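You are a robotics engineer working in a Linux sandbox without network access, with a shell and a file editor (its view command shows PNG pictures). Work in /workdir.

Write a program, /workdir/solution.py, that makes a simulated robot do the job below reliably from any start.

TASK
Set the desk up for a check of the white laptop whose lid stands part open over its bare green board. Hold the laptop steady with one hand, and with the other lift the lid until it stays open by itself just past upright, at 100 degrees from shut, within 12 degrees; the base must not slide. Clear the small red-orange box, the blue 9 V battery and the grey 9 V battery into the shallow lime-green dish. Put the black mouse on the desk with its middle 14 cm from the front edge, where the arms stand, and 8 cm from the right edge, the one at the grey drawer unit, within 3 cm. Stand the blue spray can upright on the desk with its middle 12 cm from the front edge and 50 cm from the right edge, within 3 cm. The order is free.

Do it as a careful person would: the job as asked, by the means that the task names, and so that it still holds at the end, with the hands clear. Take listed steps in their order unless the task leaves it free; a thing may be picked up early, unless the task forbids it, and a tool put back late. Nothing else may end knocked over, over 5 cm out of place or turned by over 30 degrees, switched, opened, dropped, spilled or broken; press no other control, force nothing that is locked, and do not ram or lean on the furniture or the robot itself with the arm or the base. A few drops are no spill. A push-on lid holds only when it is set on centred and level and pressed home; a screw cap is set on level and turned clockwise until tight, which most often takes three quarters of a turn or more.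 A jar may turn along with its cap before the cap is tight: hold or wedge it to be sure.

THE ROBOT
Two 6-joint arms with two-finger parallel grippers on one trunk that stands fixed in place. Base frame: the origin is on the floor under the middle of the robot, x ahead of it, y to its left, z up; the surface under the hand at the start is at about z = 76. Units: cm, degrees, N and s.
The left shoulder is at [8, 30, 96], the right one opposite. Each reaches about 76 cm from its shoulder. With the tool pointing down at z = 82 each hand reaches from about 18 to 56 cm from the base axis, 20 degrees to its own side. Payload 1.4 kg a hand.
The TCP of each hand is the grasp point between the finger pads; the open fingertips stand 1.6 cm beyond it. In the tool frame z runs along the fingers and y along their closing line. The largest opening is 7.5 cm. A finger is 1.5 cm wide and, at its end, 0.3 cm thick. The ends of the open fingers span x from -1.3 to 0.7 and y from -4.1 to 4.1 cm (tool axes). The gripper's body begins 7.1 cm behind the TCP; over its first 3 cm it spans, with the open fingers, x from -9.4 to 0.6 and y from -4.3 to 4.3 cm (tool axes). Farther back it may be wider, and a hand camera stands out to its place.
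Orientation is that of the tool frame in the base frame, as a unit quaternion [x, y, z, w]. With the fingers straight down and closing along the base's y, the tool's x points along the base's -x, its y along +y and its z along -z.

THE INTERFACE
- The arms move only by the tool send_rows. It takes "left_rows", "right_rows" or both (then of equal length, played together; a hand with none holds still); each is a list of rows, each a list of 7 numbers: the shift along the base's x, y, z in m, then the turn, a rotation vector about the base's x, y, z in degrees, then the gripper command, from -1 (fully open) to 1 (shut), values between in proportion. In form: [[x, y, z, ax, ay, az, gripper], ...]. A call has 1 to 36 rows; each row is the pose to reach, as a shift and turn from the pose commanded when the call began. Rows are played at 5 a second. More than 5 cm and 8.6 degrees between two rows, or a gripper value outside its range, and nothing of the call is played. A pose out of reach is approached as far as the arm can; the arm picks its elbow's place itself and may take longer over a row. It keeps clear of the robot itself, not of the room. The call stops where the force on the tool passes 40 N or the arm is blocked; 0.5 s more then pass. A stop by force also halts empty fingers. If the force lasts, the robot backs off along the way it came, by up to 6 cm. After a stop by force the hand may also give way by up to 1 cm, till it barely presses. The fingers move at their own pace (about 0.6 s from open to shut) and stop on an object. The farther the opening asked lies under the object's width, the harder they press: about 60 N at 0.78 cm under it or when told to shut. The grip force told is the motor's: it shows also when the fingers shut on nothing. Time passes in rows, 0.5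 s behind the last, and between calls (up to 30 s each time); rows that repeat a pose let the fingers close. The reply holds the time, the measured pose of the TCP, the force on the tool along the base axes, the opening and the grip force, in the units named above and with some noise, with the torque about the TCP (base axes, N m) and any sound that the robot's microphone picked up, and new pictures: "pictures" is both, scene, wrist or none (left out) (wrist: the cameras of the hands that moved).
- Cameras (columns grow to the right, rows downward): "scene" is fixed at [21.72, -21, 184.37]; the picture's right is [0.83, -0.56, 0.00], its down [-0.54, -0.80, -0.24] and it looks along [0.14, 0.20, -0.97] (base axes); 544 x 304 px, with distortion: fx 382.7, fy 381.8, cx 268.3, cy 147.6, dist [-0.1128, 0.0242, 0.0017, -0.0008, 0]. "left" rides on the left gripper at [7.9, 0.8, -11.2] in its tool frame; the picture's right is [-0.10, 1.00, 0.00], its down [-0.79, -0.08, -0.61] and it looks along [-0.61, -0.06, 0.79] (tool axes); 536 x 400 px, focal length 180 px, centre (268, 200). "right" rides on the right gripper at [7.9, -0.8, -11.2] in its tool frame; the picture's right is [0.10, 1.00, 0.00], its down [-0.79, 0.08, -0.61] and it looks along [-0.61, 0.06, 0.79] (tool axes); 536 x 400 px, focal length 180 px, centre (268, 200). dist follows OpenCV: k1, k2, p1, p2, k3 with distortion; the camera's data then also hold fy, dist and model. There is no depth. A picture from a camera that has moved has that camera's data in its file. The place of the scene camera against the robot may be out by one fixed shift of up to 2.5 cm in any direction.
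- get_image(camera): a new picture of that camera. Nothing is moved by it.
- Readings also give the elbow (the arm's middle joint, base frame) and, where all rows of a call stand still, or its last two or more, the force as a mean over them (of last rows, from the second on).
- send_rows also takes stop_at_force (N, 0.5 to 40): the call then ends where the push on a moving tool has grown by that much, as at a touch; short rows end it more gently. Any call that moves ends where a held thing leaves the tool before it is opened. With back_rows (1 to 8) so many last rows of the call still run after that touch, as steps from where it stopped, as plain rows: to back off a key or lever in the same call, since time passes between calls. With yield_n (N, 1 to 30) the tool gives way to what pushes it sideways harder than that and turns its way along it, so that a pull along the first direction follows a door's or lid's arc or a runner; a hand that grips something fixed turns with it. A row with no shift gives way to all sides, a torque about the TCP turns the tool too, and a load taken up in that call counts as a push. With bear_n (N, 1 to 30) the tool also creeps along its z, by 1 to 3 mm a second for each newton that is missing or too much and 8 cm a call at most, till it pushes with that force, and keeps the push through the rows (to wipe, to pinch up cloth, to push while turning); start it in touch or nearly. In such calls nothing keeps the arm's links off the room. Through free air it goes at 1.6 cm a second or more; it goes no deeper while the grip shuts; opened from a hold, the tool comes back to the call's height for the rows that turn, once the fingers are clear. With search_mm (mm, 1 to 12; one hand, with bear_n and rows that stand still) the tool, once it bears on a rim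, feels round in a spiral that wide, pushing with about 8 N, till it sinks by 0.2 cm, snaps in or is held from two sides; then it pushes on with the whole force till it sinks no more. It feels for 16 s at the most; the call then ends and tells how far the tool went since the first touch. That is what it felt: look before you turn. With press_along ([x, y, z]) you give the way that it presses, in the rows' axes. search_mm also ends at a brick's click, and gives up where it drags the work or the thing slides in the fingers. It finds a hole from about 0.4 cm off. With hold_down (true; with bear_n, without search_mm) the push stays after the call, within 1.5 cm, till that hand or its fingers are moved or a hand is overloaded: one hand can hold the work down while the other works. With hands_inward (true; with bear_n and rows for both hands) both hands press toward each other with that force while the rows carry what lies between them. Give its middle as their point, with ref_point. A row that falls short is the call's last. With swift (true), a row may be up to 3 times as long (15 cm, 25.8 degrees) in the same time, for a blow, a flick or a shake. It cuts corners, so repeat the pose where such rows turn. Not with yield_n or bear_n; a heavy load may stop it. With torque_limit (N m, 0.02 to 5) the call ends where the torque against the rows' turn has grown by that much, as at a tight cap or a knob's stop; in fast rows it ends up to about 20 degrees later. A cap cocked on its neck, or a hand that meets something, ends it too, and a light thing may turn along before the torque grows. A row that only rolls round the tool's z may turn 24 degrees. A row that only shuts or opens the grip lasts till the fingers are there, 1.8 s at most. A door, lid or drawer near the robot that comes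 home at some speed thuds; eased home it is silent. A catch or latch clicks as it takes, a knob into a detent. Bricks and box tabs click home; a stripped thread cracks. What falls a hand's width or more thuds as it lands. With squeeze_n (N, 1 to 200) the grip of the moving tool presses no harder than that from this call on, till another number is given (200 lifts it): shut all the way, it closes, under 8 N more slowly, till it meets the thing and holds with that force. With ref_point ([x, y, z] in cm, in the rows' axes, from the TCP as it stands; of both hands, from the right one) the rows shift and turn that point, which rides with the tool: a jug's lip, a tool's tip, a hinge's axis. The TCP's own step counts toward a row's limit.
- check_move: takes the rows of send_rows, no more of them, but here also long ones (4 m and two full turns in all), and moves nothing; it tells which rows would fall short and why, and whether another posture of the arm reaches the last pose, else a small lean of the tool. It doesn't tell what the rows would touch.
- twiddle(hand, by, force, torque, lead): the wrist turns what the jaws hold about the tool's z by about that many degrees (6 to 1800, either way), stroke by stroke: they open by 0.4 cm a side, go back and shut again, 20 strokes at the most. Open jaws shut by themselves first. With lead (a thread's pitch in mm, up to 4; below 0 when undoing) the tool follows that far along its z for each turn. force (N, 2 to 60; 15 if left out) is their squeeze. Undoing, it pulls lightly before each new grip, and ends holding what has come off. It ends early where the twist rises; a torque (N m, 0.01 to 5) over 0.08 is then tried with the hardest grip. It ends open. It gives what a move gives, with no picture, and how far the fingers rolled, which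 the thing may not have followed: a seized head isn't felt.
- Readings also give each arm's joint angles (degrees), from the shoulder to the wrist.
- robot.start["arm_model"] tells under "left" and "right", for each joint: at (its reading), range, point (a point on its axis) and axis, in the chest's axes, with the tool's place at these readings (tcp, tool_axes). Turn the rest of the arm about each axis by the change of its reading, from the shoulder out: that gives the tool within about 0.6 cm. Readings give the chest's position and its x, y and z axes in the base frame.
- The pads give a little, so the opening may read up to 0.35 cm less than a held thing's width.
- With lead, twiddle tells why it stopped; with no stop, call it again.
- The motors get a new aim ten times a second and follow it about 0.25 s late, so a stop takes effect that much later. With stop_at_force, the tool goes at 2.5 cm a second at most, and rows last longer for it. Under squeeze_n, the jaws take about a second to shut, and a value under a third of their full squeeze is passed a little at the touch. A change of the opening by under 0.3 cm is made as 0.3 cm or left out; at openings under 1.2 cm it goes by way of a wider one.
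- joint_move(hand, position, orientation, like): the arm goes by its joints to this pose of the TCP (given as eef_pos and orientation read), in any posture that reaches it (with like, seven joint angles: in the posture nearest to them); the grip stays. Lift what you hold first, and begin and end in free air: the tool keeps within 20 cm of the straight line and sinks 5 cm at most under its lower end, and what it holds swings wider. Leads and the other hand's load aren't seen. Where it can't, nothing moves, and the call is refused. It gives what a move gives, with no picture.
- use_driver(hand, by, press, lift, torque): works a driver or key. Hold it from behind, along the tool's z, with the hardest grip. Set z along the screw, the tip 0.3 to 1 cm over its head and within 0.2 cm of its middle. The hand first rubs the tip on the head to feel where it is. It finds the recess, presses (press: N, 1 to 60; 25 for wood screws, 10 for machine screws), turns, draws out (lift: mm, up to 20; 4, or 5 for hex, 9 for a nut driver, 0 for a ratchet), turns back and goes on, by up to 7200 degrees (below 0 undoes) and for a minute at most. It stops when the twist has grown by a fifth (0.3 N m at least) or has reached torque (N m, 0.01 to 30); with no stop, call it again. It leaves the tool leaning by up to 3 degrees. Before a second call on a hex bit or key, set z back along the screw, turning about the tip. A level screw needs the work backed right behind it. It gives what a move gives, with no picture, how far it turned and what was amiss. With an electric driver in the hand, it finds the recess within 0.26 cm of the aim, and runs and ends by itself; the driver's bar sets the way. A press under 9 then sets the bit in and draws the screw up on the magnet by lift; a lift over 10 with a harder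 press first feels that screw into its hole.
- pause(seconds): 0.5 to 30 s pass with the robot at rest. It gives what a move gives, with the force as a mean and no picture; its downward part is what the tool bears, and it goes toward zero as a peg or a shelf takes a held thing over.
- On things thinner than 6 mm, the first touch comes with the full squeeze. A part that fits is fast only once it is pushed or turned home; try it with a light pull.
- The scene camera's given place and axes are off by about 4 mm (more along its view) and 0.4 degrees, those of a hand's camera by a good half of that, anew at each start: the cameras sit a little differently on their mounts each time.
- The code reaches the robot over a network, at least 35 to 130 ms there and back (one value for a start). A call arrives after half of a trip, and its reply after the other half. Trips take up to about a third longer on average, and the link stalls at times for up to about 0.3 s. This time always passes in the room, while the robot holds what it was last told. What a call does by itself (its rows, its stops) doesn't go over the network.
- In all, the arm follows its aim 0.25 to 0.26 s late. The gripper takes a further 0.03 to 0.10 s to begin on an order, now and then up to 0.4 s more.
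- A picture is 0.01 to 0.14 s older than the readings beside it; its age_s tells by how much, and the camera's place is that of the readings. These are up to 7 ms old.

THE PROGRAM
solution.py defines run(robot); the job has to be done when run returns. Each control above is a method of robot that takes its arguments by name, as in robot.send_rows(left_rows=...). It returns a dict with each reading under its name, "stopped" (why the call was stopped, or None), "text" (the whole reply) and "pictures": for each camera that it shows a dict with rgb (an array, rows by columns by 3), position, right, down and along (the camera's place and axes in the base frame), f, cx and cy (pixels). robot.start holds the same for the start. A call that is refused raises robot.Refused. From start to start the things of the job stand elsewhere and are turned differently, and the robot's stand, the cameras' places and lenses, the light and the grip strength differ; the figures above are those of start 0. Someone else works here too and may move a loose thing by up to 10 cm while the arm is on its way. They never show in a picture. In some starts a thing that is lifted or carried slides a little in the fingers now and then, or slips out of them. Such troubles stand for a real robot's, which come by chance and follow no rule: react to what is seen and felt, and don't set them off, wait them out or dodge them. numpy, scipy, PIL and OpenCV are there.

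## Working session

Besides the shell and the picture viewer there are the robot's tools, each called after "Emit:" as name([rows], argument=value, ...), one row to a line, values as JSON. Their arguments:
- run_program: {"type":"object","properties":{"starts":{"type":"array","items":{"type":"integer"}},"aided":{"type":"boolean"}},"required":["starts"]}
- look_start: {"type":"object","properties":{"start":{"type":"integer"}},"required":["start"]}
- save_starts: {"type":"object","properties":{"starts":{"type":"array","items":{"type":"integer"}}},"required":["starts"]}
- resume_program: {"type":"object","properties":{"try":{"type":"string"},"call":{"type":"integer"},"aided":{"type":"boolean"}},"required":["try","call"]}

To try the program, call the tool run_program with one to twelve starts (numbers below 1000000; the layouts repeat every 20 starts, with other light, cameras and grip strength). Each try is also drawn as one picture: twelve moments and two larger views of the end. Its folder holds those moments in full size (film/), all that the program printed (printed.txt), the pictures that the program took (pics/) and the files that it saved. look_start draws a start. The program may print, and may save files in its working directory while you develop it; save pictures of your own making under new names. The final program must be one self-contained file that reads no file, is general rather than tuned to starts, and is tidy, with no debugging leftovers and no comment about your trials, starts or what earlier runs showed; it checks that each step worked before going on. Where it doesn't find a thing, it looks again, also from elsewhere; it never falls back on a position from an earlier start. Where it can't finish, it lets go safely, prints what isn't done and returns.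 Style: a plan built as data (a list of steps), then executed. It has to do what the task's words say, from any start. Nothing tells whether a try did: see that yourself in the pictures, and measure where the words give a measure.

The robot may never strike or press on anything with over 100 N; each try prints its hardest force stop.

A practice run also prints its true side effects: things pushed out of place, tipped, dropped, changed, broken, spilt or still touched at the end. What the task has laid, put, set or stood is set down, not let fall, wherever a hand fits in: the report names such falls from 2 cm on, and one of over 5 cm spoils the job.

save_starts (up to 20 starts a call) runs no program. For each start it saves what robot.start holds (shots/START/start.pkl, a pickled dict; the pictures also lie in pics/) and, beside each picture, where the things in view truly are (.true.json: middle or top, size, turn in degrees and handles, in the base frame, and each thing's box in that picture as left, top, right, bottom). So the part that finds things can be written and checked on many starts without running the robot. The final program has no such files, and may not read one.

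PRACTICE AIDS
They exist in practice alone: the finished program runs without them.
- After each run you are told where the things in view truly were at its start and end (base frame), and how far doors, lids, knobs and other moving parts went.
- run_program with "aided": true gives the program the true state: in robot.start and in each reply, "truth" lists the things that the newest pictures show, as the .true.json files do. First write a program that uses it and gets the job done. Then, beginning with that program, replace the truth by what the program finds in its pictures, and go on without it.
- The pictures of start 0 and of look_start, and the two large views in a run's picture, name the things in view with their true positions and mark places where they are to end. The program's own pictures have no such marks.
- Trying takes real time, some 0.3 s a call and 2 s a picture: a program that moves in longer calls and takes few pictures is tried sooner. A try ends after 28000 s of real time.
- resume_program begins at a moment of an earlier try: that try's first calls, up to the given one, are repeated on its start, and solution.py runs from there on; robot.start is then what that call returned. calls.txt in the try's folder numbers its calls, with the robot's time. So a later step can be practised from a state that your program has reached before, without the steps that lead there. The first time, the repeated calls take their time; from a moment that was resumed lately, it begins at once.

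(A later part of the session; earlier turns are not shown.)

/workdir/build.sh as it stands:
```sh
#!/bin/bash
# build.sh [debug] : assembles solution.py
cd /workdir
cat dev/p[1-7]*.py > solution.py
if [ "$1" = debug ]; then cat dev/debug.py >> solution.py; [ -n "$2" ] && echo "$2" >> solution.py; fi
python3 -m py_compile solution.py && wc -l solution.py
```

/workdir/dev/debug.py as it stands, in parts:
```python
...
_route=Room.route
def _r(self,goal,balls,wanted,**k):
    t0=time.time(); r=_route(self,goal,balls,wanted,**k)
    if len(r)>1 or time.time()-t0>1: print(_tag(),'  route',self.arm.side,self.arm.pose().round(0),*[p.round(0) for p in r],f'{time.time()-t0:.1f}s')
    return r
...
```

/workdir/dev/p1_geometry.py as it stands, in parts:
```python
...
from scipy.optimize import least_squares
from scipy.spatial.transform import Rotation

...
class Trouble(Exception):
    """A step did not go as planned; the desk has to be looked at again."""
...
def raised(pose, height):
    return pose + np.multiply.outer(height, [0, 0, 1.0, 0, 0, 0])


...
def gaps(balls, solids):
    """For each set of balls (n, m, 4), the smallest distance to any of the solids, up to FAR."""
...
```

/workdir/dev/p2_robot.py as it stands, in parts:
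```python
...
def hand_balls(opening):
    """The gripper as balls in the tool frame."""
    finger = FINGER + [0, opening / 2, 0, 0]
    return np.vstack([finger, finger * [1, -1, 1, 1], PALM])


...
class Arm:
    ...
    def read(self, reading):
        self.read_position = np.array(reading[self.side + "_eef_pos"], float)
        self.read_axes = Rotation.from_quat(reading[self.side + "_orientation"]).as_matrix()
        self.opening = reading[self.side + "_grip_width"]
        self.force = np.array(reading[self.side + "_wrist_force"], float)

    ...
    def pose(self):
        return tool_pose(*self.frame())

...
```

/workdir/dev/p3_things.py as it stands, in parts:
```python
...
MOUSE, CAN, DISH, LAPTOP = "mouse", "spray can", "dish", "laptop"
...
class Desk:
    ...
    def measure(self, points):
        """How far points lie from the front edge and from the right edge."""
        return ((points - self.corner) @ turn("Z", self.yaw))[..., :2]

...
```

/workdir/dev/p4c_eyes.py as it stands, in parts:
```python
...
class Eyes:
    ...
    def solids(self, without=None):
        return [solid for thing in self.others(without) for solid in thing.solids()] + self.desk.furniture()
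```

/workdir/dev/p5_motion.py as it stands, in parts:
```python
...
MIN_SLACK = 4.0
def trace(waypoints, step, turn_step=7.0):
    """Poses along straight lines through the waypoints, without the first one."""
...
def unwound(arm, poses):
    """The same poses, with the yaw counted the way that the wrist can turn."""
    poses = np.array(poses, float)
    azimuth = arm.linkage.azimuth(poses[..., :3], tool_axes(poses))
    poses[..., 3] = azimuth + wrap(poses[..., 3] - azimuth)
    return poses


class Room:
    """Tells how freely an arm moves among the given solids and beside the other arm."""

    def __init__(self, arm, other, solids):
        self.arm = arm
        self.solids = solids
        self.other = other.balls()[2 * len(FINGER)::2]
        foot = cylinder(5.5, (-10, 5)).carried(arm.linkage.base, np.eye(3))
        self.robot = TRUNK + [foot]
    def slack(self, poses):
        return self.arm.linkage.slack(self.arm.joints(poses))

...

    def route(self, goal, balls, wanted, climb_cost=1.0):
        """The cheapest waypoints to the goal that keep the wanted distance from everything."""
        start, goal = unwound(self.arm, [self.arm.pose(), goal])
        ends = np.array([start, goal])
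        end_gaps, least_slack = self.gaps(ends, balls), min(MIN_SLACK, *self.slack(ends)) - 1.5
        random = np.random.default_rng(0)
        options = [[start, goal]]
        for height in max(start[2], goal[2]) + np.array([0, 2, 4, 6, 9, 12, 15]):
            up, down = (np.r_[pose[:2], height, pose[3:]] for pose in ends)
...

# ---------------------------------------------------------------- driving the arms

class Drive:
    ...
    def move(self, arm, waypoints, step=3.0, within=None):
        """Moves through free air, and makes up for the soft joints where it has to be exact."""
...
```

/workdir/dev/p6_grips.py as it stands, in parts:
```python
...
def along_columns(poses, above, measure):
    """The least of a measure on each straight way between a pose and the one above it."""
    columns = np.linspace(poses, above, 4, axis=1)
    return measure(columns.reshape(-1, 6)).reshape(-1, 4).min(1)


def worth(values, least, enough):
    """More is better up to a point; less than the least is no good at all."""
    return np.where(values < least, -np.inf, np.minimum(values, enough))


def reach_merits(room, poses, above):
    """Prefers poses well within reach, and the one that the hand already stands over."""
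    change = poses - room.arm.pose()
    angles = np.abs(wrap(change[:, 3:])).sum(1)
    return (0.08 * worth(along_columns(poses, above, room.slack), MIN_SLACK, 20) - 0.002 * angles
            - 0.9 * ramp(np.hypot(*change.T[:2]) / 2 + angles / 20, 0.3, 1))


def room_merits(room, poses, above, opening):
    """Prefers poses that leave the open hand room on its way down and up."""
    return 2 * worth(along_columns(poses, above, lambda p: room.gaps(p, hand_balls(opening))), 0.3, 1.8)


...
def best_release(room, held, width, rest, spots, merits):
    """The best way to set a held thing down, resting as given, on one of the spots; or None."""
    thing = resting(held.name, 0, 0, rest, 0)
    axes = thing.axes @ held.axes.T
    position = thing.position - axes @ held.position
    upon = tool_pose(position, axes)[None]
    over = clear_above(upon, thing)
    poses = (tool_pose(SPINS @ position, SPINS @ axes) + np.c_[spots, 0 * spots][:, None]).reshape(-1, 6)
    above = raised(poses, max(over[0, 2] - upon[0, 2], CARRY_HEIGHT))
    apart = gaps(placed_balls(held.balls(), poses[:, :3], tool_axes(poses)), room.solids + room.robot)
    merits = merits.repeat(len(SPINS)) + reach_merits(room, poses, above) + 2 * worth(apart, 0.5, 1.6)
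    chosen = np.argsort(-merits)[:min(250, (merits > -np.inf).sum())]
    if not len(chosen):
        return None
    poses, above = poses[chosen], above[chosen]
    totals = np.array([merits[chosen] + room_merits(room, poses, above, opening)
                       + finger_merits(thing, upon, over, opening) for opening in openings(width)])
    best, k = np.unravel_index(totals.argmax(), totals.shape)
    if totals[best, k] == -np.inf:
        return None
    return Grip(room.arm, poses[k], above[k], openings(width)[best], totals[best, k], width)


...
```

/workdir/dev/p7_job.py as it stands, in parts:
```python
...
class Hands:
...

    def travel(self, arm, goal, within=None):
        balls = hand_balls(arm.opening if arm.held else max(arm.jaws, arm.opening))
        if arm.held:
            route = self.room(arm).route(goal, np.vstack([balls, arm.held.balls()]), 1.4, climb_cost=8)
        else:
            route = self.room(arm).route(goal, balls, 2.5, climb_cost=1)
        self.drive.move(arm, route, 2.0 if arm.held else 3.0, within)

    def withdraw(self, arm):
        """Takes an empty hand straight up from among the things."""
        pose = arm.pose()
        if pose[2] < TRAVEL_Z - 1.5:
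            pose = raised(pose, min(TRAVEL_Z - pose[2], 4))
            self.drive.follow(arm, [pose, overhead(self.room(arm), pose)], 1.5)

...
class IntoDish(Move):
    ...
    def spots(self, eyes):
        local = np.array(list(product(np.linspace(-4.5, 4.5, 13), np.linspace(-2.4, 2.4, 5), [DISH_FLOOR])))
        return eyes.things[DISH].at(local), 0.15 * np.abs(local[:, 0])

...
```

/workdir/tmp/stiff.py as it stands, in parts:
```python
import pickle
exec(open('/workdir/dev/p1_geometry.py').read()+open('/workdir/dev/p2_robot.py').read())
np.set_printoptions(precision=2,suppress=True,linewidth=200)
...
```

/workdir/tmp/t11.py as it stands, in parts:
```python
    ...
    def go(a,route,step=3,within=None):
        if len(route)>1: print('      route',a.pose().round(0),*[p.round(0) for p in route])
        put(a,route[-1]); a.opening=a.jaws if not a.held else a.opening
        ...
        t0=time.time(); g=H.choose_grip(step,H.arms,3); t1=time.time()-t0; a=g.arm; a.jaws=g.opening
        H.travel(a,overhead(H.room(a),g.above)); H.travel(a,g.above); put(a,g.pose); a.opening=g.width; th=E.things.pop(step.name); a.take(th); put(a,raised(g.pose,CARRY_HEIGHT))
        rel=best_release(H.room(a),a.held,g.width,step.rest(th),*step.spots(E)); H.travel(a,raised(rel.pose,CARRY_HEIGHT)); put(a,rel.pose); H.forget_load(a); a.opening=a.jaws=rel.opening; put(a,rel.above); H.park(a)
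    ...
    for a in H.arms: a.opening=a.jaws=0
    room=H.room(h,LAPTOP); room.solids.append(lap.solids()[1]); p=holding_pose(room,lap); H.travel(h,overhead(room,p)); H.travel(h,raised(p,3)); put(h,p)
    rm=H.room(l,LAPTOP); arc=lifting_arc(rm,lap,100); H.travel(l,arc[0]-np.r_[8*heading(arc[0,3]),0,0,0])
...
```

```bash
cd /workdir && python3 - <<'E'
def sub(f,a,b,n=1):
    s=open(f).read(); assert s.count(a)>=1,(f,a); open(f,'w').write(s.replace(a,b,n))
s=open('dev/p5_motion.py').read()
i=s.index('    def route(self'); j=s.index('# ---------------------------------------------------------------- driving')
s=s[:i]+'''    def route(self, goal, balls, wanted, ground=None):
        """Waypoints to the goal that keep the wanted distance from everything, or as much as can be.

        With a ground, which tells how far points lie inside it, the way stays low and over it.
        """
        ends = unwound(self.arm, [self.arm.pose(), goal])
        end_gaps, least_slack = self.gaps(ends, balls), min(MIN_SLACK, *self.slack(ends)) - 1.5
        least_ground = ground and min(2.5, *ground(ends[:, :3])) - 0.3

        def free(poses, distance):
            from_ends = np.linalg.norm((poses[:, None] - ends) * [1, 1, 1, 0.1, 0.1, 0.1], axis=-1)
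            needed = np.minimum(distance, (end_gaps - 0.2 + 0.15 * from_ends).min(1))
            fine = (self.gaps(poses, balls) >= needed) & (self.slack(poses) >= least_slack)
            return fine & (ground(poses[:, :3]) >= least_ground) if ground else fine

        if free(trace(ends, 1.5), wanted).all():
            return ends[1:]
        for distance in (wanted, 0.5 * wanted):
            nodes = scattered_poses(ends)
            nodes = np.vstack([ends, nodes[free(nodes, distance)][:250]])
            way = cheapest_way(nodes, 0.6 if ground else 0.02,
                               lambda a, b: free(trace([a, b], 1.5), distance).all())
            if way is not None:
                return way
        raise Trouble(f"there is no free way for the {self.arm.side} hand")


'''+s[j:]
s=s.replace('''class Room:''','''def scattered_poses(ends, count=500):
    """Poses straight above the two ends, and others strewn between and round them."""
    random = np.random.default_rng(0)
    mix = random.uniform(0, 1, (count, 2)).repeat(3, axis=1)
    spread = random.uniform(0.2, 1, (count, 1)) * [11, 11, 0, 40, 12, 0]
    poses = ends[0] + (ends[1] - ends[0]) * mix + random.normal(0, 1, (count, 6)) * spread
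    poses = raised(poses, random.choice([0, 0, 0, 0.7, 1.4, 3, 6, 10, 14], count))
    return np.vstack([raised(end, np.array([0.7, 1.4, 3, 6, 10])) for end in ends] + [poses])


def cheapest_way(nodes, climb_cost, passable):
    """The nodes that lead from the first to the second, trying only the steps that matter."""
    steps = nodes[:, None] - nodes
    lengths = np.linalg.norm(steps[..., :3], axis=-1) + np.abs(steps[..., 3:]).sum(-1) / 12
    climbs = np.maximum(nodes[:, 2] - nodes[:2, 2].max(), 0)
    costs = (2 + lengths ** 1.15) * (1 + climb_cost * np.maximum.outer(climbs, climbs))
    passed = set()
    for _ in range(1500):
        before = dijkstra(costs, indices=1, return_predecessors=True)[1]
        if before[0] < 0:
            break
        way = [0]
        while way[-1] != 1:
            way.append(before[way[-1]])
        for a, b in zip(way, way[1:]):
            if (a, b) not in passed and not passable(nodes[a], nodes[b]):
                costs[a, b] = costs[b, a] = np.inf
                break
            passed.add((a, b))
        else:
            return nodes[way[1:]]
    return None


class Room:''')
open('dev/p5_motion.py','w').write(s)
sub('dev/p1_geometry.py','from scipy.spatial.transform','from scipy.sparse.csgraph import dijkstra\nfrom scipy.spatial.transform')
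s=open('dev/p7_job.py').read()
i=s.index('    def travel(self'); j=s.index('    def withdraw')
s=s[:i]+'''    def travel(self, arm, goal, within=None):
        """Moves round all that is known; slowly, and closer by, to a goal that has to be exact."""
        room = self.room(arm)
        if arm.held:
            balls = np.vstack([hand_balls(arm.opening), arm.held.balls()])
            route = room.route(goal, balls, 1.4, self.eyes.ground)
        else:
            route = room.route(goal, hand_balls(max(arm.jaws, arm.opening)), 1.2 if within else 2.5)
        self.drive.move(arm, route, 2.0 if within else 3.0, within)

'''+s[j:]
s=s.replace('0.15 * np.abs(local[:, 0])','0.3 * np.abs(local[:, 0])')
open('dev/p7_job.py','w').write(s)
open('dev/p4c_eyes.py','a').write('''
    def ground(self, points):
        """How far points lie over the bare desk: inside its edges and outside the laptop."""
        margins = self.desk.measure(points).min(-1)
        if LAPTOP in self.things:
            base = self.things[LAPTOP].solids()[0]
            margins = np.minimum(margins, base.distance(points * [1, 1, 0] + [0, 0, base.centre[2]]))
        return margins
''')
sub('dev/p6_grips.py','''def room_merits(room, poses, above, opening):
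    """Prefers poses that leave the open hand room on its way down and up."""
    return 2 * worth(along_columns(poses, above, lambda p: room.gaps(p, hand_balls(opening))), 0.3, 1.8)''','''def room_merits(room, poses, above, opening):
    """Prefers poses that leave the open hand room on its way down and up."""
    return 2 * worth(along_columns(poses, above, lambda p: room.gaps(p, hand_balls(opening))), 0.3, 1.4)''')
sub('dev/p6_grips.py','2 * worth(apart, 0.5, 1.6)','2 * worth(apart, 0.5, 1.2)')
sub('dev/debug.py','def _r(self,goal,balls,wanted,**k):\n    t0=time.time(); r=_route(self,goal,balls,wanted,**k)','def _r(self,*a):\n    t0=time.time(); r=_route(self,*a)')
sub('tmp/t11.py',"if len(route)>1: print","if len(route)>1 and step!=1.5: print")
sub('tmp/t11.py',"H.travel(a,g.above);","H.travel(a,g.above,.5);")
sub('tmp/t11.py',"H.travel(h,raised(p,3))","H.travel(h,raised(p,3),.5)")
E
./build.sh debug PICS=True; cd tmp; python3 t11.py 0 1 3 2 6
```

```text
1631 solution.py
start 0
  red-o l [ 38.  11.  78. 262. -10.   0.] 5.8 m=4.6 -> [  29.   -0.   78. -113.  -10.    0.] 4.6 m=8.6 [ 3.8 -0. ] 1.4s 1.7s
      route [44. 10. 92. -2. -0.  0.] [46.  9. 89. -2.  0.  0.] [46.  9. 83. -2.  0.  0.]
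  blue  l [46.  9. 79. -2.  0.  0.] 6.0 m=4.7 -> [  26.   -8.   79. -107.   -0.    0.] 6.0 m=9.0 [-4.5  0. ] 1.4s 1.8s
      route [ 42. -16.  82. 103.  10.   0.] [36. -8. 82. 84.  8. -0.] [27. -5. 82. 73. 10. -0.]
  grey  r [ 42. -16.  79. 103.  10.   0.] 5.2 m=5.1 -> [27. -5. 79. 73. 10. -0.] 5.2 m=8.5 [-0.8  0. ] 1.4s 1.9s
  mouse r [ 23. -21.  78. -14. -10.   0.] 7.5 m=3.6 -> [ 34. -26.  78. -14. -10.   0.] 7.5 m=8.1 [14.  8.] 0.6s 0.8s
  spray l [ 47.  22.  84. 285.  30.   0.] 7.5 m=3.5 -> [ 32.  16.  84. -75.  30.  -0.] 7.5 m=8.1 [12. 50.] 0.5s 0.7s
  hold [ 49.  -8.  79.  52.  -0. -28.] [30.] [4.] arc [ 52. -20.  89.  15.  80.   0.] [ 66. -23.  94.  15.  80.   0.] 21.0 4.0
start 1
  red-o l [ 36.  14.  78. -45.  10.   0.] 5.8 m=5.0 -> [ 35.   3.  78. -60.  10.   0.] 5.8 m=8.9 [-2.3  0. ] 1.2s 1.5s
      route [ 57.  18.  92. -81.  50.  -0.] [ 59.  17.  86. -81.  50.   0.] [ 59.  17.  83. -81.  50.   0.]
      route [ 59.  17.  83. -81.  50.   0.] [ 59.  17.  86. -81.  50.   0.] [ 59.  17.  89. -81.  50.   0.] [ 44.  17.  89. -94.  35.   0.] [ 44.  13.  85. -90.  50.   0.] [ 44.   8.  84. -85.  49.   0.] [ 41.   0.  84. -86.  48.   0.] [ 34.  -2.  84. -81.  50.   0.]
  blue  l [ 59.  17.  80. -81.  50.   0.] 5.2 m=1.6 -> [ 34.  -2.  80. -81.  50.   0.] 5.2 m=9.4 [3.7 0. ] 0.5s 7.0s
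  grey  l [ 47.  -4.  80. -24.  20.   0.] 6.0 m=3.9 -> [38.  4. 80. 36. 20.  0.] 6.0 m=7.5 [-4.5  2.4] 0.8s 1.0s
  mouse r [  30.  -19.   78. -261.   10.    0.] 7.5 m=4.0 -> [ 40. -21.  78.  99.  10.   0.] 7.5 m=8.1 [14.  8.] 0.7s 1.0s
  spray l [ 53.  28.  84. 300.  20.   0.] 7.5 m=3.5 -> [ 37.  21.  84. -60.  20.  -0.] 7.5 m=7.7 [12. 50.] 0.5s 0.7s
  hold [ 54.  -3.  79.  58.  -0. -28.] [30.] [4.] arc [ 57. -15.  89.  15.  80.   0.] [ 71. -18.  94.  15.  80.   0.] 29.0 4.0
start 3
  red-o l [35. 14. 78. 40. 20.  0.] 5.8 m=4.5 -> [  26.    4.   78. -140.   20.    0.] 5.8 m=8.4 [-3. -0.] 1.5s 1.8s
      route [ 34.   5.  82. -15.  -0.   0.] [ 31.   1.  82. -11.   9.   0.] [24.  1. 82. -4.  6.  0.] [19.  3. 82. -0.  0.  0.]
  blue  l [ 34.   5.  79. -15.   0.   0.] 5.2 m=5.1 -> [19.  3. 79. -0.  0.  0.] 5.2 m=9.4 [3.8 0. ] 1.6s 2.2s
  grey  l [ 30.  -6.  79. -77.   0.   0.] 6.0 m=4.9 -> [21.  3. 79. -2.  0.  0.] 6.0 m=6.7 [0.8 0. ] 1.5s 1.8s
      route [ 19. -12.  92.  17.  -0.   0.] [ 19. -11.  87.  12.  -1.   0.] [ 19. -12.  81.  17.   0.   0.]
  mouse r [ 19. -12.  78.  17.   0.   0.] 7.5 m=1.9 -> [ 29. -26.  78.  17.  -0.   0.] 7.5 m=8.1 [14.  8.] 0.6s 0.9s
  spray l [ 42.  22.  84. 300.  10.   0.] 7.5 m=3.6 -> [ 27.  16.  84. -60.  10.   0.] 7.5 m=7.6 [12. 50.] 0.7s 1.0s
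  hold [ 44.  -8.  79.  49.  -0. -28.] [29.] [4.] arc [ 47. -20.  89.  15.  80.   0.] [ 61. -23.  94.  15.  80.   0.] 16.0 4.0
start 2
  red-o l [40. 29. 78. 39.  0.  0.] 5.8 m=4.8 -> [35.  6. 78. 39.  0.  0.] 5.8 m=8.8 [-1.5  0. ] 0.7s 0.9s
      route [43. 23. 82. -2. 20.  0.] [ 41.  12.  82. -24.  22.   0.] [ 38.   4.  82. -30.  22.   0.] [ 36.   1.  82. -77.  20.   0.]
  blue  l [43. 23. 79. -2. 20.  0.] 5.2 m=4.8 -> [ 36.   1.  79. -77.  20.   0.] 5.2 m=9.3 [3.8 0. ] 1.2s 1.5s
      route [ 37. -14.  82.   8.  10.  -0.] [30. -4. 82. 72. 11. -0.] [31.  6. 82. 74.  9. -0.] [ 33.   8.  82. 113.  10.  -0.]
  grey  r [ 37. -14.  79.   8.  10.   0.] 6.0 m=4.8 -> [ 33.   8.  79. 113.  10.  -0.] 4.8 m=6.5 [-4.5 -1.2] 0.7s 1.3s
  mouse r [ 30. -16.  78.  42.  10.   0.] 7.5 m=4.1 -> [ 39. -21.  78.  42.  10.   0.] 7.5 m=8.1 [14.  8.] 0.8s 1.0s
      route [ 31.  35. 100. -58.  30.   0.] [ 40.  30.  97. -31.  29.   0.] [ 46.  27.  95. -29.  29.   0.] [53. 23. 92. 45. 30.  0.]
      route [37. 21. 91. 45. 30.  0.] [34. 30. 98. 12. 29.  0.] [ 31.  35. 100. -58.  30.   0.]
  spray l [53. 23. 84. 45. 30.  0.] 7.5 m=3.3 -> [37. 21. 84. 45. 30.  0.] 7.5 m=8.1 [12. 50.] 0.6s 0.9s
  hold [ 54.  -3.  79.  58.  -0. -28.] [30.] [4.] arc [ 57. -15.  89.  15.  80.   0.] [ 71. -18.  94.  15.  80.   0.] 29.0 4.0
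start 6
  red-o l [46. 26. 78.  3. 40.  0.] 6.4 m=3.8 -> [ 34.   8.  78. -12.  40.   0.] 6.4 m=8.7 [-1.5  0. ] 0.7s 0.9s
      route [53. 11. 82.  9. 20.  0.] [  48.    9.   82. -112.   20.    0.] [  32.    4.   82. -111.   20.    0.]
  blue  l [53. 11. 79.  9. 20.  0.] 5.2 m=4.8 -> [  32.    4.   79. -111.   20.    0.] 5.2 m=9.2 [ 3.8 -0. ] 1.0s 1.3s
  grey  l [ 41. -10.  80. -11.  20.   0.] 6.0 m=3.8 -> [37.  9. 80. 19. 20.  0.] 6.0 m=7.5 [-4.5  2.4] 1.4s 1.6s
  mouse r [ 27. -11.  78.  83.  10.   0.] 7.5 m=4.1 -> [ 39. -21.  78.  83.  10.   0.] 7.5 m=8.1 [14.  8.] 0.5s 0.7s
  spray l [ 52.  28.  84. 315.  30.   0.] 7.5 m=3.5 -> [ 37.  21.  84. -45.  30.   0.] 7.5 m=8.1 [12. 50.] 0.6s 0.8s
  hold [ 54.  -3.  79.  58.  -0. -28.] [30.] [4.] arc [ 57. -15.  89.  15.  80.   0.] [ 71. -18.  94.  15.  80.   0.] 29.0 4.0
```

```bash
cd /workdir && sed -i 's/0.3 \* np.abs(local\[:, 0\])/0.45 * np.abs(local[:, 0])/' dev/p7_job.py && sed -i 's/- 0.002 \* angles/- 0.004 * angles/' dev/p6_grips.py && ./build.sh debug PICS=True
```

```text
1631 solution.py
```

Emit:
run_program(starts=[0], aided=true)

```text
start 0: the program ran to its end; ended at 534 s after 349 calls; force stops 0; side effects: none; picture: runs/008_start0/film.png
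truly, at the start (base frame, cm): opened laptop middle [56.7, -14.3, 76.9], turned -100.0 degrees; laptop lid middle [61.1, -15.1, 85.7], turned to 55.0 degrees (shut 0.0, open 130.0); wireless mouse middle [23.6, -21.0, 77.5], turned -104.0 degrees; bare desk edge top [32.5, 36.0, 76.0], turned -90.0 degrees; small orange box middle [37.7, 11.1, 77.2], turned 172.0 degrees; green parts dish middle [27.3, -4.0, 76.9], turned 72.0 degrees; 9 V battery middle [46.3, 8.8, 78.4], turned -92.0 degrees; 9 V battery middle [42.0, -15.9, 78.4], turned -77.0 degrees; contact cleaner can middle [47.5, 21.3, 81.3], turned 63.0 degrees; spray button middle [47.4, 20.1, 87.7], slid to -0.0 (shut 0.0, open 0.2); touchpad bracket middle [59.8, 40.2, 76.2], turned -94.0 degrees; old toothbrush middle [61.0, 20.7, 77.3], turned 37.0 degrees; keyboard ribbon middle [66.8, 26.5, 77.2], its own corners [[61.8, 27.8, 76.5], [61.8, 25.4, 76.9], [71.8, 25.1, 77.0], [72.0, 27.5, 77.0]], 100% lying open; laptop fan middle [54.9, -4.8, 77.2], turned to 0.0 degrees (shut 0.0, open 360.0); woven work mat middle [72.3, 25.0, 76.1], turned -92.0 degrees; laptop top case middle [73.3, 27.9, 76.8], turned -93.0 degrees
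truly, at the end (base frame, cm): opened laptop middle [56.7, -14.2, 76.9], turned -100.0 degrees; laptop lid middle [67.6, -16.2, 87.0], turned to 99.4 degrees (shut 0.0, open 130.0); wireless mouse middle [34.4, -26.3, 77.5], turned -104.0 degrees; bare desk edge top [32.5, 36.0, 76.0], turned -90.0 degrees; small orange box middle [29.2, -0.3, 77.6], turned -178.0 degrees; green parts dish middle [27.2, -4.0, 76.9], turned 72.0 degrees; 9 V battery middle [25.4, -1.8, 77.3], turned -82.0 degrees; 9 V battery middle [29.0, 0.4, 81.2], turned -118.0 degrees; contact cleaner can middle [32.6, 16.1, 81.3], turned 65.0 degrees; spray button middle [32.5, 14.8, 87.7], slid to -0.0 (shut 0.0, open 0.2); touchpad bracket middle [59.8, 40.2, 76.2], turned -94.0 degrees; old toothbrush middle [61.0, 20.7, 77.3], turned 37.0 degrees; keyboard ribbon middle [66.8, 26.5, 77.2], its own corners [[61.8, 27.8, 76.5], [61.8, 25.4, 76.9], [71.8, 25.1, 77.0], [72.0, 27.5, 77.0]], 100% lying open; laptop fan middle [54.9, -4.7, 77.2], turned to -0.0 degrees (shut 0.0, open 360.0)
truly, parts that move: laptop lid turns from 0 (shut) to 130 (open) degrees: 55 at the start, 54.8 to 99.4 on the way, 99.4 at the end; spray button slides from 0 (shut) to 2 (open) mm: -0 at the start, -0 to -0 on the way, -0 at the end; laptop fan turns from 0 (shut) to 360 (open) degrees: 0 at the start, 0 to 0 on the way, -0 at the end; tape roll turns from 0 (shut) to 360 (open) degrees: -0 at the start, -0 to -0 on the way, -0 at the end
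 6.0 merit 2.4 0.6s
Trouble: the grey battery does not stay in sight under the hand
[289 t=447.1]   align [-0.67 -1.14  0.09  0.52 -0.55  0.06]
[289 t=447.1] look 3  | lapt 57.0,-13.9 -10 lid 100 (e 0.3,0.3 0) | dish 27.5,-3.6 71 (e 0.3,0.4 -1) | blue 25.8,-1.3 -78 LY (e 0.4,0.5 4) | mous 34.7,-26.1 -96 (e 0.3,0.2 8) | spra 32.8,16.6 -93 (e 0.2,0.5 22) MISSING ['red-orange box', 'grey battery'] 1.4s
[294 t=453.9] look 3  MISSING ['red-orange box', 'grey battery'] 1.0s
[299 t=461.3] look 3  | grey 19.5,6.7 -80 (e -5.9,8.5 2) MISSING ['red-orange box'] 0.9s
Step: put the grey battery into the dish
[301 t=467.5]   grip right [19.2  6.6 78.7 10.   0.   0. ] open 6.0 merit 4.7 1.4s
[303 t=472.7] look 1  | grey 17.6,7.8 -82 (e -7.8,9.6 -0)  0.1s
Trouble: there is no room to take the grey battery and set it down
[307 t=477.0]   align [-0.87 -0.95  0.22  0.45 -1.02  0.28]
[307 t=477.0] look 3  | lapt 57.0,-13.9 -10 lid 100 (e 0.3,0.3 0) | dish 27.5,-3.6 71 (e 0.3,0.4 -1) | blue 25.7,-1.3 -84 LY (e 0.3,0.5 -2) | mous 34.8,-26.1 -98 (e 0.4,0.2 6) | spra 32.8,16.6 -93 (e 0.2,0.5 22) MISSING ['red-orange box'] 0.7s
[312 t=483.2] look 3  MISSING ['red-orange box'] 0.4s
[317 t=490.1] look 3  MISSING ['red-orange box'] 0.5s
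Step: put the grey battery into the dish
Trouble: there is no room to take the grey battery and set it down
[322 t=495.8] look 3  | lapt 57.0,-13.9 -10 lid 101 (e 0.3,0.3 0) | dish 27.5,-3.7 72 (e 0.3,0.3 0) | blue 25.7,-1.3 -84 LY (e 0.3,0.5 -2) | mous 34.7,-26.1 -99 (e 0.3,0.2 5) | spra 32.8,16.7 -96 (e 0.2,0.6 19) MISSING ['red-orange box'] 0.8s
[327 t=502.0] look 3  MISSING ['red-orange box'] 0.5s
[332 t=509.0] look 3  MISSING ['red-orange box'] 0.7s
Step: put the grey battery into the dish
Trouble: there is no room to take the grey battery and set it down
[337 t=514.9] look 3  | lapt 57.0,-14.0 -10 lid 100 (e 0.3,0.2 0) | dish 27.5,-3.7 71 (e 0.3,0.3 -1) | blue 25.7,-1.4 7 LY (e 0.3,0.4 90) | mous 34.8,-26.1 -99 (e 0.4,0.2 5) | spra 32.8,16.7 -96 (e 0.2,0.6 19) MISSING ['red-orange box'] 0.9s
[342 t=521.2] look 3  MISSING ['red-orange box'] 0.5s
[347 t=528.2] look 3  MISSING ['red-orange box'] 0.6s
NOT done: put the red-orange box into the dish
Done: put the blue battery into the dish
NOT done: put the grey battery into the dish
Done: stand the mouse 14 cm from the front and 8 cm from the right
Done: stand the spray can 12 cm from the front and 50 cm from the right
Done: hold the laptop and lift its lid to 100 degrees
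END [349 t=534.1] real 931s
```

```bash
cd /workdir && head -n 90 runs/008_start0/printed.txt | cut -c1-250
```

```text
[  5 t=  8.4]   align [ 0.67 -0.74  0.11 -1.38 -3.36  2.78]
desk Desk(corner=array([ 20.25, -34.  ,  76.  ]), yaw=np.float64(0.0)) shift [-0.64  0.4  -0.  ] [(array([0.07, 0.31, 0.16]), array([ 0.74, -0.75,  2.42])), (array([ 0.19, -0.36,  0.17]), array([-2.01,  0.25,  3.13]))]
[  5 t=  8.4] look 3  | lapt 57.1,-13.9 -11 lid 54 (e 0.4,0.4 -1) | dish 27.6,-3.6 71 (e 0.3,0.4 -1) | spra 47.6,21.8 -96 (e 0.1,0.5 21) | mous 23.6,-20.8 -96 (e -0.0,0.2 8) | red- 38.0,11.5 75 (e 0.3,0.4 83) | blue 46.7,9.1 -5 (e 0.4,0.3 87) | grey 
Step: put the red-orange box into the dish
[  5 t=  8.4]   grip left [ 37.6  11.6  78.  -15.   20.    0. ] open 5.8 merit 4.5 0.9s
[  7 t= 13.9] look 1  | red- 38.0,11.6 -4 (e 0.3,0.5 4)  0.1s
[  7 t= 13.9]   grip left [ 38.1  12.   78.  -93.8  10.    0. ] open 5.8 merit 4.7 0.3s
[  9 t= 18.0] look 1  | red- 39.0,17.6 -2 (e 0.4,0.6 -0)  0.1s
[  9 t= 18.0]   grip left [ 39.   18.   78.  -92.5  10.    0. ] open 5.8 merit 5.0 0.3s
[ 12 t= 21.1] look 1  | red- 39.0,17.5 1 (e 0.4,0.5 3)  0.1s
[ 12 t= 21.1]   grip left [ 38.9  17.8  78.  -88.8  10.    0. ] open 5.8 merit 5.9 0.4s
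[ 15 t= 25.8]   lower left [ 38.9  17.8  78.  -88.8  10.    0. ] from [-0.08 -0.02] miss [-0.1   0.05 -0.12  0.19 -0.02  0.01] calls 2 F [-3.4  1.3  1.7]
[ 17 t= 29.1]   jaws left 0 -> 2.34
[ 22 t= 36.3] look 1  | dish 27.6,-3.6 74 (e 0.3,0.4 2)  0.0s
[ 25 t= 40.8]   lower left [  28.8    0.4   77.8 -103.5   10.     0. ] from [-0.06  0.07] miss [ 0.22 -0.32  0.41  0.02  0.35  0.67] calls 2 F [ 1.9 -2.6  6.5]
[ 27 t= 43.0]   jaws left 5.7 -> 5.74
[ 33 t= 50.7]   align [ 1.02 -0.13  0.45 -0.62 -0.59  0.01]
[ 33 t= 50.7] look 3  | lapt 57.1,-13.8 -10 lid 54 (e 0.4,0.5 0) | dish 27.6,-3.6 72 (e 0.3,0.4 0) | spra 47.7,21.8 -96 (e 0.2,0.5 21) | mous 23.6,-20.8 -98 (e -0.0,0.2 6) | blue 46.7,9.2 -78 (e 0.4,0.4 14) | grey 42.2,-15.7 -82 (e 0.2,0.2 -6) MISSIN
[ 38 t= 57.0] look 3  MISSING ['red-orange box'] 0.3s
[ 43 t= 63.7] look 3  MISSING ['red-orange box'] 0.4s
Step: put the blue battery into the dish
[ 45 t= 69.2]   grip left [ 46.6   9.5  79.9 -77.5   0.    0. ] open 5.2 merit 4.2 0.9s
[ 47 t= 73.0] look 1  | blue 46.6,9.3 82 (e 0.3,0.5 -6)  0.1s
[ 47 t= 73.0]   grip left [ 46.6   9.6  79.9 262.5 -10.    0. ] open 5.2 merit 3.8 0.3s
[ 47 t= 73.0]   route left [ 45.  10.  92. -78.   1.  -1.] [ 46.  10.  89. -87.   1.  -0.] [ 47.  10.  83. -98. -10.   0.] 0.1s
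[ 49 t= 75.7] look 1  | blue 46.7,9.3 -92 (e 0.4,0.5 -0)  0.1s
[ 49 t= 75.7]   grip left [ 46.7   9.6  79.9 -92.5 -10.    0. ] open 5.2 merit 4.6 0.3s
[ 51 t= 79.2]   lower left [ 46.7   9.6  79.9 -92.5 -10.    0. ] from [ 0.12 -0.11] miss [-0.1   0.07  0.09  0.03 -0.59 -0.36] calls 1 F [-1.2  0.2  0.5]
[ 53 t= 82.4]   jaws left 0 -> 1.68
[ 57 t= 88.7] look 1  | dish 27.4,-3.5 70 (e 0.1,0.5 -2)  0.0s
[ 59 t= 92.2]   lower left [ 28.7   0.2  79.7 -92.4 -10.3  -0.2] from [0.04 0.01] miss [ 0.16 -0.4   2.52  0.23  1.29  1.13] calls 1 F [ 0.5 -0.5  8.2]
[ 61 t= 93.4] look 1  | dish 27.4,-3.4 70 (e 0.1,0.6 -2)  0.0s
[ 66 t= 99.8]   lower left [ 28.7   0.3  79.7 -92.4 -10.3  -0.2] from [-0.1   0.01] miss [ 0.1  -0.12  2.65  0.18  0.96  0.71] calls 1 F [ 0.2 -4.3  8.8]
[ 68 t=102.4]   jaws left 5.1 -> 5.08
[ 74 t=109.2] look 3  | lapt 57.0,-13.9 -10 lid 54 (e 0.3,0.4 0) | dish 27.6,-3.6 71 (e 0.3,0.4 -1) | spra 47.7,21.8 -96 (e 0.2,0.5 21) | mous 23.6,-20.8 -98 (e -0.0,0.2 6) | grey 42.2,-15.7 -82 (e 0.2,0.2 -6) MISSING ['red-orange box', 'blue battery
[ 79 t=115.6] look 3  | blue 29.0,0.7 -90 (e 0.5,1.2 2) MISSING ['red-orange box'] 0.4s
[ 84 t=122.4] look 3  MISSING ['red-orange box', 'blue battery'] 0.7s
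Step: put the grey battery into the dish
[ 86 t=128.2]   grip right [ 42.3 -16.1  78.7  97.5  10.    0. ] open 5.2 merit 5.0 0.9s
[ 88 t=131.8] look 1  | grey 42.3,-15.7 -76 (e 0.3,0.2 1)  0.1s
[ 88 t=131.8]   grip right [ 42.4 -16.1  78.7 103.8  10.    0. ] open 5.2 merit 5.5 0.4s
[ 90 t=134.3] look 1  | grey 42.3,-15.7 -76 (e 0.3,0.2 1)  0.0s
[ 90 t=134.3]   grip right [ 42.4 -16.   78.7 103.8  10.    0. ] open 5.2 merit 6.1 0.4s
[ 94 t=140.2]   lower right [ 42.4 -16.   78.7 103.8  10.    0. ] from [-0.1  -0.13] miss [ 0.63  0.24  1.2   0.44  0.21 -1.64] calls 1 F [0.6 0.3 2.9]
Trouble: the fingers do not get down round the grey battery
[ 99 t=145.7] look 3  | lapt 56.9,-14.3 -10 lid 54 (e 0.2,0.0 0) | dish 27.6,-3.6 72 (e 0.3,0.4 0) | spra 47.8,21.7 -96 (e 0.3,0.4 21) | mous 23.6,-20.8 -98 (e -0.0,0.2 6) | grey 42.3,-15.6 -84 (e 0.3,0.3 -7) MISSING ['red-orange box', 'blue battery'
[104 t=151.9] look 3  | blue 28.9,0.3 -84 (e 0.4,0.8 8) MISSING ['red-orange box'] 0.6s
[109 t=159.0] look 3  MISSING ['red-orange box', 'blue battery'] 0.7s
Step: put the grey battery into the dish
[111 t=164.8]   grip right [ 42.3 -16.   78.7  96.2  10.    0. ] open 5.2 merit 5.0 1.0s
[113 t=168.5] look 1  | grey 42.3,-15.7 -78 (e 0.3,0.2 -0)  0.1s
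[113 t=168.5]   grip right [ 42.4 -16.   78.7 102.5  10.    0. ] open 5.2 merit 5.7 0.4s
[115 t=171.2] look 1  | grey 42.3,-15.7 -78 (e 0.3,0.2 -0)  0.1s
[115 t=171.2]   grip right [ 42.4 -16.   78.7 102.5  10.    0. ] open 5.2 merit 6.1 0.4s
[121 t=179.4]   lower right [ 42.4 -16.   78.7 102.5  10.    0. ] from [0.15 0.02] miss [-0.15 -0.04 -0.26 -0.11 -0.13  0.22] calls 2 F [-4.1 -1.3  0.8]
[123 t=182.7]   jaws right 0 -> 1.68
[128 t=189.9] look 1  | dish 27.3,-4.2 72 (e 0.0,-0.2 0)  0.0s
[131 t=194.4]   lower right [28.3 -1.  78.4 72.5  9.7  0.4] from [-0.05 -0.06] miss [ 0.22  0.35  2.66  0.02  1.43 -0.51] calls 1 F [-1.6 -1.8 12.5]
[133 t=195.7] look 1  | dish 27.4,-3.8 72 (e 0.2,0.1 0)  0.0s
[138 t=202.3]   lower right [28.4 -0.6 78.4 72.5  9.7  0.4] from [0.11 0.19] miss [ 0.56  0.77  2.71  0.22  2.13 -0.73] calls 1 F [ 1.   2.5 11.3]
[140 t=204.1]   jaws right 5.1 -> 5.08
[146 t=211.6] look 3  | lapt 57.0,-13.8 -10 lid 54 (e 0.3,0.5 0) | dish 27.5,-3.6 72 (e 0.3,0.4 0) | spra 47.7,21.9 -96 (e 0.2,0.6 21) | mous 23.6,-20.8 -95 (e -0.0,0.2 9) | blue 25.7,-1.2 -78 LY (e 0.3,0.6 4) MISSING ['red-orange box', 'grey battery
[151 t=218.1] look 3  MISSING ['red-orange box', 'grey battery'] 0.8s
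[156 t=225.3] look 3  | grey 19.5,-3.5 -68 (e -5.9,-1.7 14) MISSING ['red-orange box'] 0.8s
Step: stand the mouse 14 cm from the front and 8 cm from the right
[158 t=231.3]   grip right [ 23.3 -20.8  78.   -5.  -10.    0. ] open 7.5 merit 3.4 0.5s
[160 t=235.7] look 1  | mous 23.6,-20.7 78 (e 0.0,0.3 2)  0.0s
[160 t=235.7]   grip right [ 23.4 -20.7  78.  -12.5 -10.    0. ] open 7.5 merit 4.1 0.3s
[162 t=238.3] look 1  | mous 23.6,-20.7 78 (e 0.0,0.3 2)  0.0s
[162 t=238.3]   grip right [ 23.4 -20.7  78.  -12.5 -10.    0. ] open 7.5 merit 4.7 0.3s
[164 t=241.8]   lower right [ 23.4 -20.7  78.  -12.5 -10.    0. ] from [-0.02 -0.07] miss [-0.   -0.01  0.17 -0.12 -0.3  -0.2 ] calls 1 F [-0.7  0.2  0.8]
[166 t=245.0]   jaws right 0 -> 4.46
[170 t=250.0] look 1   0.0s
[173 t=254.5]   lower right [ 34.  -25.9  77.9 -12.7 -10.2  -0.1] from [-0.06 -0.05] miss [ 0.25 -0.04  0.15 -0.01  0.13  0.1 ] calls 2 F [4.8 0.7 3.7]
[175 t=256.4]   jaws right 7.5 -> 7.46
[181 t=265.0] look 3  | lapt 57.0,-13.9 -10 lid 54 (e 0.3,0.4 0) | dish 27.5,-3.6 72 (e 0.3,0.4 0) | spra 47.7,21.8 -96 (e 0.2,0.5 21) | blue 25.7,-1.3 -81 LY (e 0.3,0.5 1) | mous 34.7,-26.1 -99 (e 0.3,0.2 5) MISSING ['red-orange box'] 0.6s
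[186 t=270.8] look 3  MISSING ['red-orange box'] 0.4s
[191 t=277.6] look 3  MISSING ['red-orange box'] 0.4s
Step: stand the spray can 12 cm from the front and 50 cm from the right
[193 t=283.3]   grip left [ 47.5  22.2  83.7 300.   30.    0. ] open 7.5 merit 3.5 0.5s
[195 t=286.2] look 1  | spra 47.7,22.2 -93 (e 0.2,0.9 24)  0.1s
[195 t=286.2]   grip left [ 47.5  22.6  83.7 300.   30.    0. ] open 7.5 merit 4.4 0.3s
[198 t=292.1]   lower left [ 47.5  22.6  83.7 300.   30.    0. ] from [ 0.08 -0.14] miss [-0.06 -0.06 -0.14 -0.11 -0.05  0.15] calls 2 F [ 1.1 -0.6  1.7]
[200 t=295.5]   jaws left 0 -> 4.52
[205 t=302.3] look 1   0.0s
[209 t=307.9]   lower left [ 32.   16.4  83.2 -60.2  30.    0.2] from [ 0.17 -0.15] miss [ 0.08 -0.15  0.15 -0.08  0.49  0.27] calls 2 F [ 1.2 -1.3  3.4]
[211 t=309.7]   jaws left 7.5 -> 7.5
[216 t=314.9] look 3  | lapt 57.0,-13.9 -10 lid 54 (e 0.3,0.4 0) | dish 27.5,-3.6 72 (e 0.3,0.4 0) | blue 25.7,-1.3 -85 LY (e 0.3,0.5 -3) | mous 34.7,-26.1 -99 (e 0.3,0.2 5) | spra 32.5,15.7 -102 (e 0.2,0.6 19) MISSING ['red-orange box'] 0.9s
[221 t=321.2] look 3  MISSING ['red-orange box'] 0.5s
[226 t=328.2] look 3  MISSING ['red-orange box'] 0.6s
```

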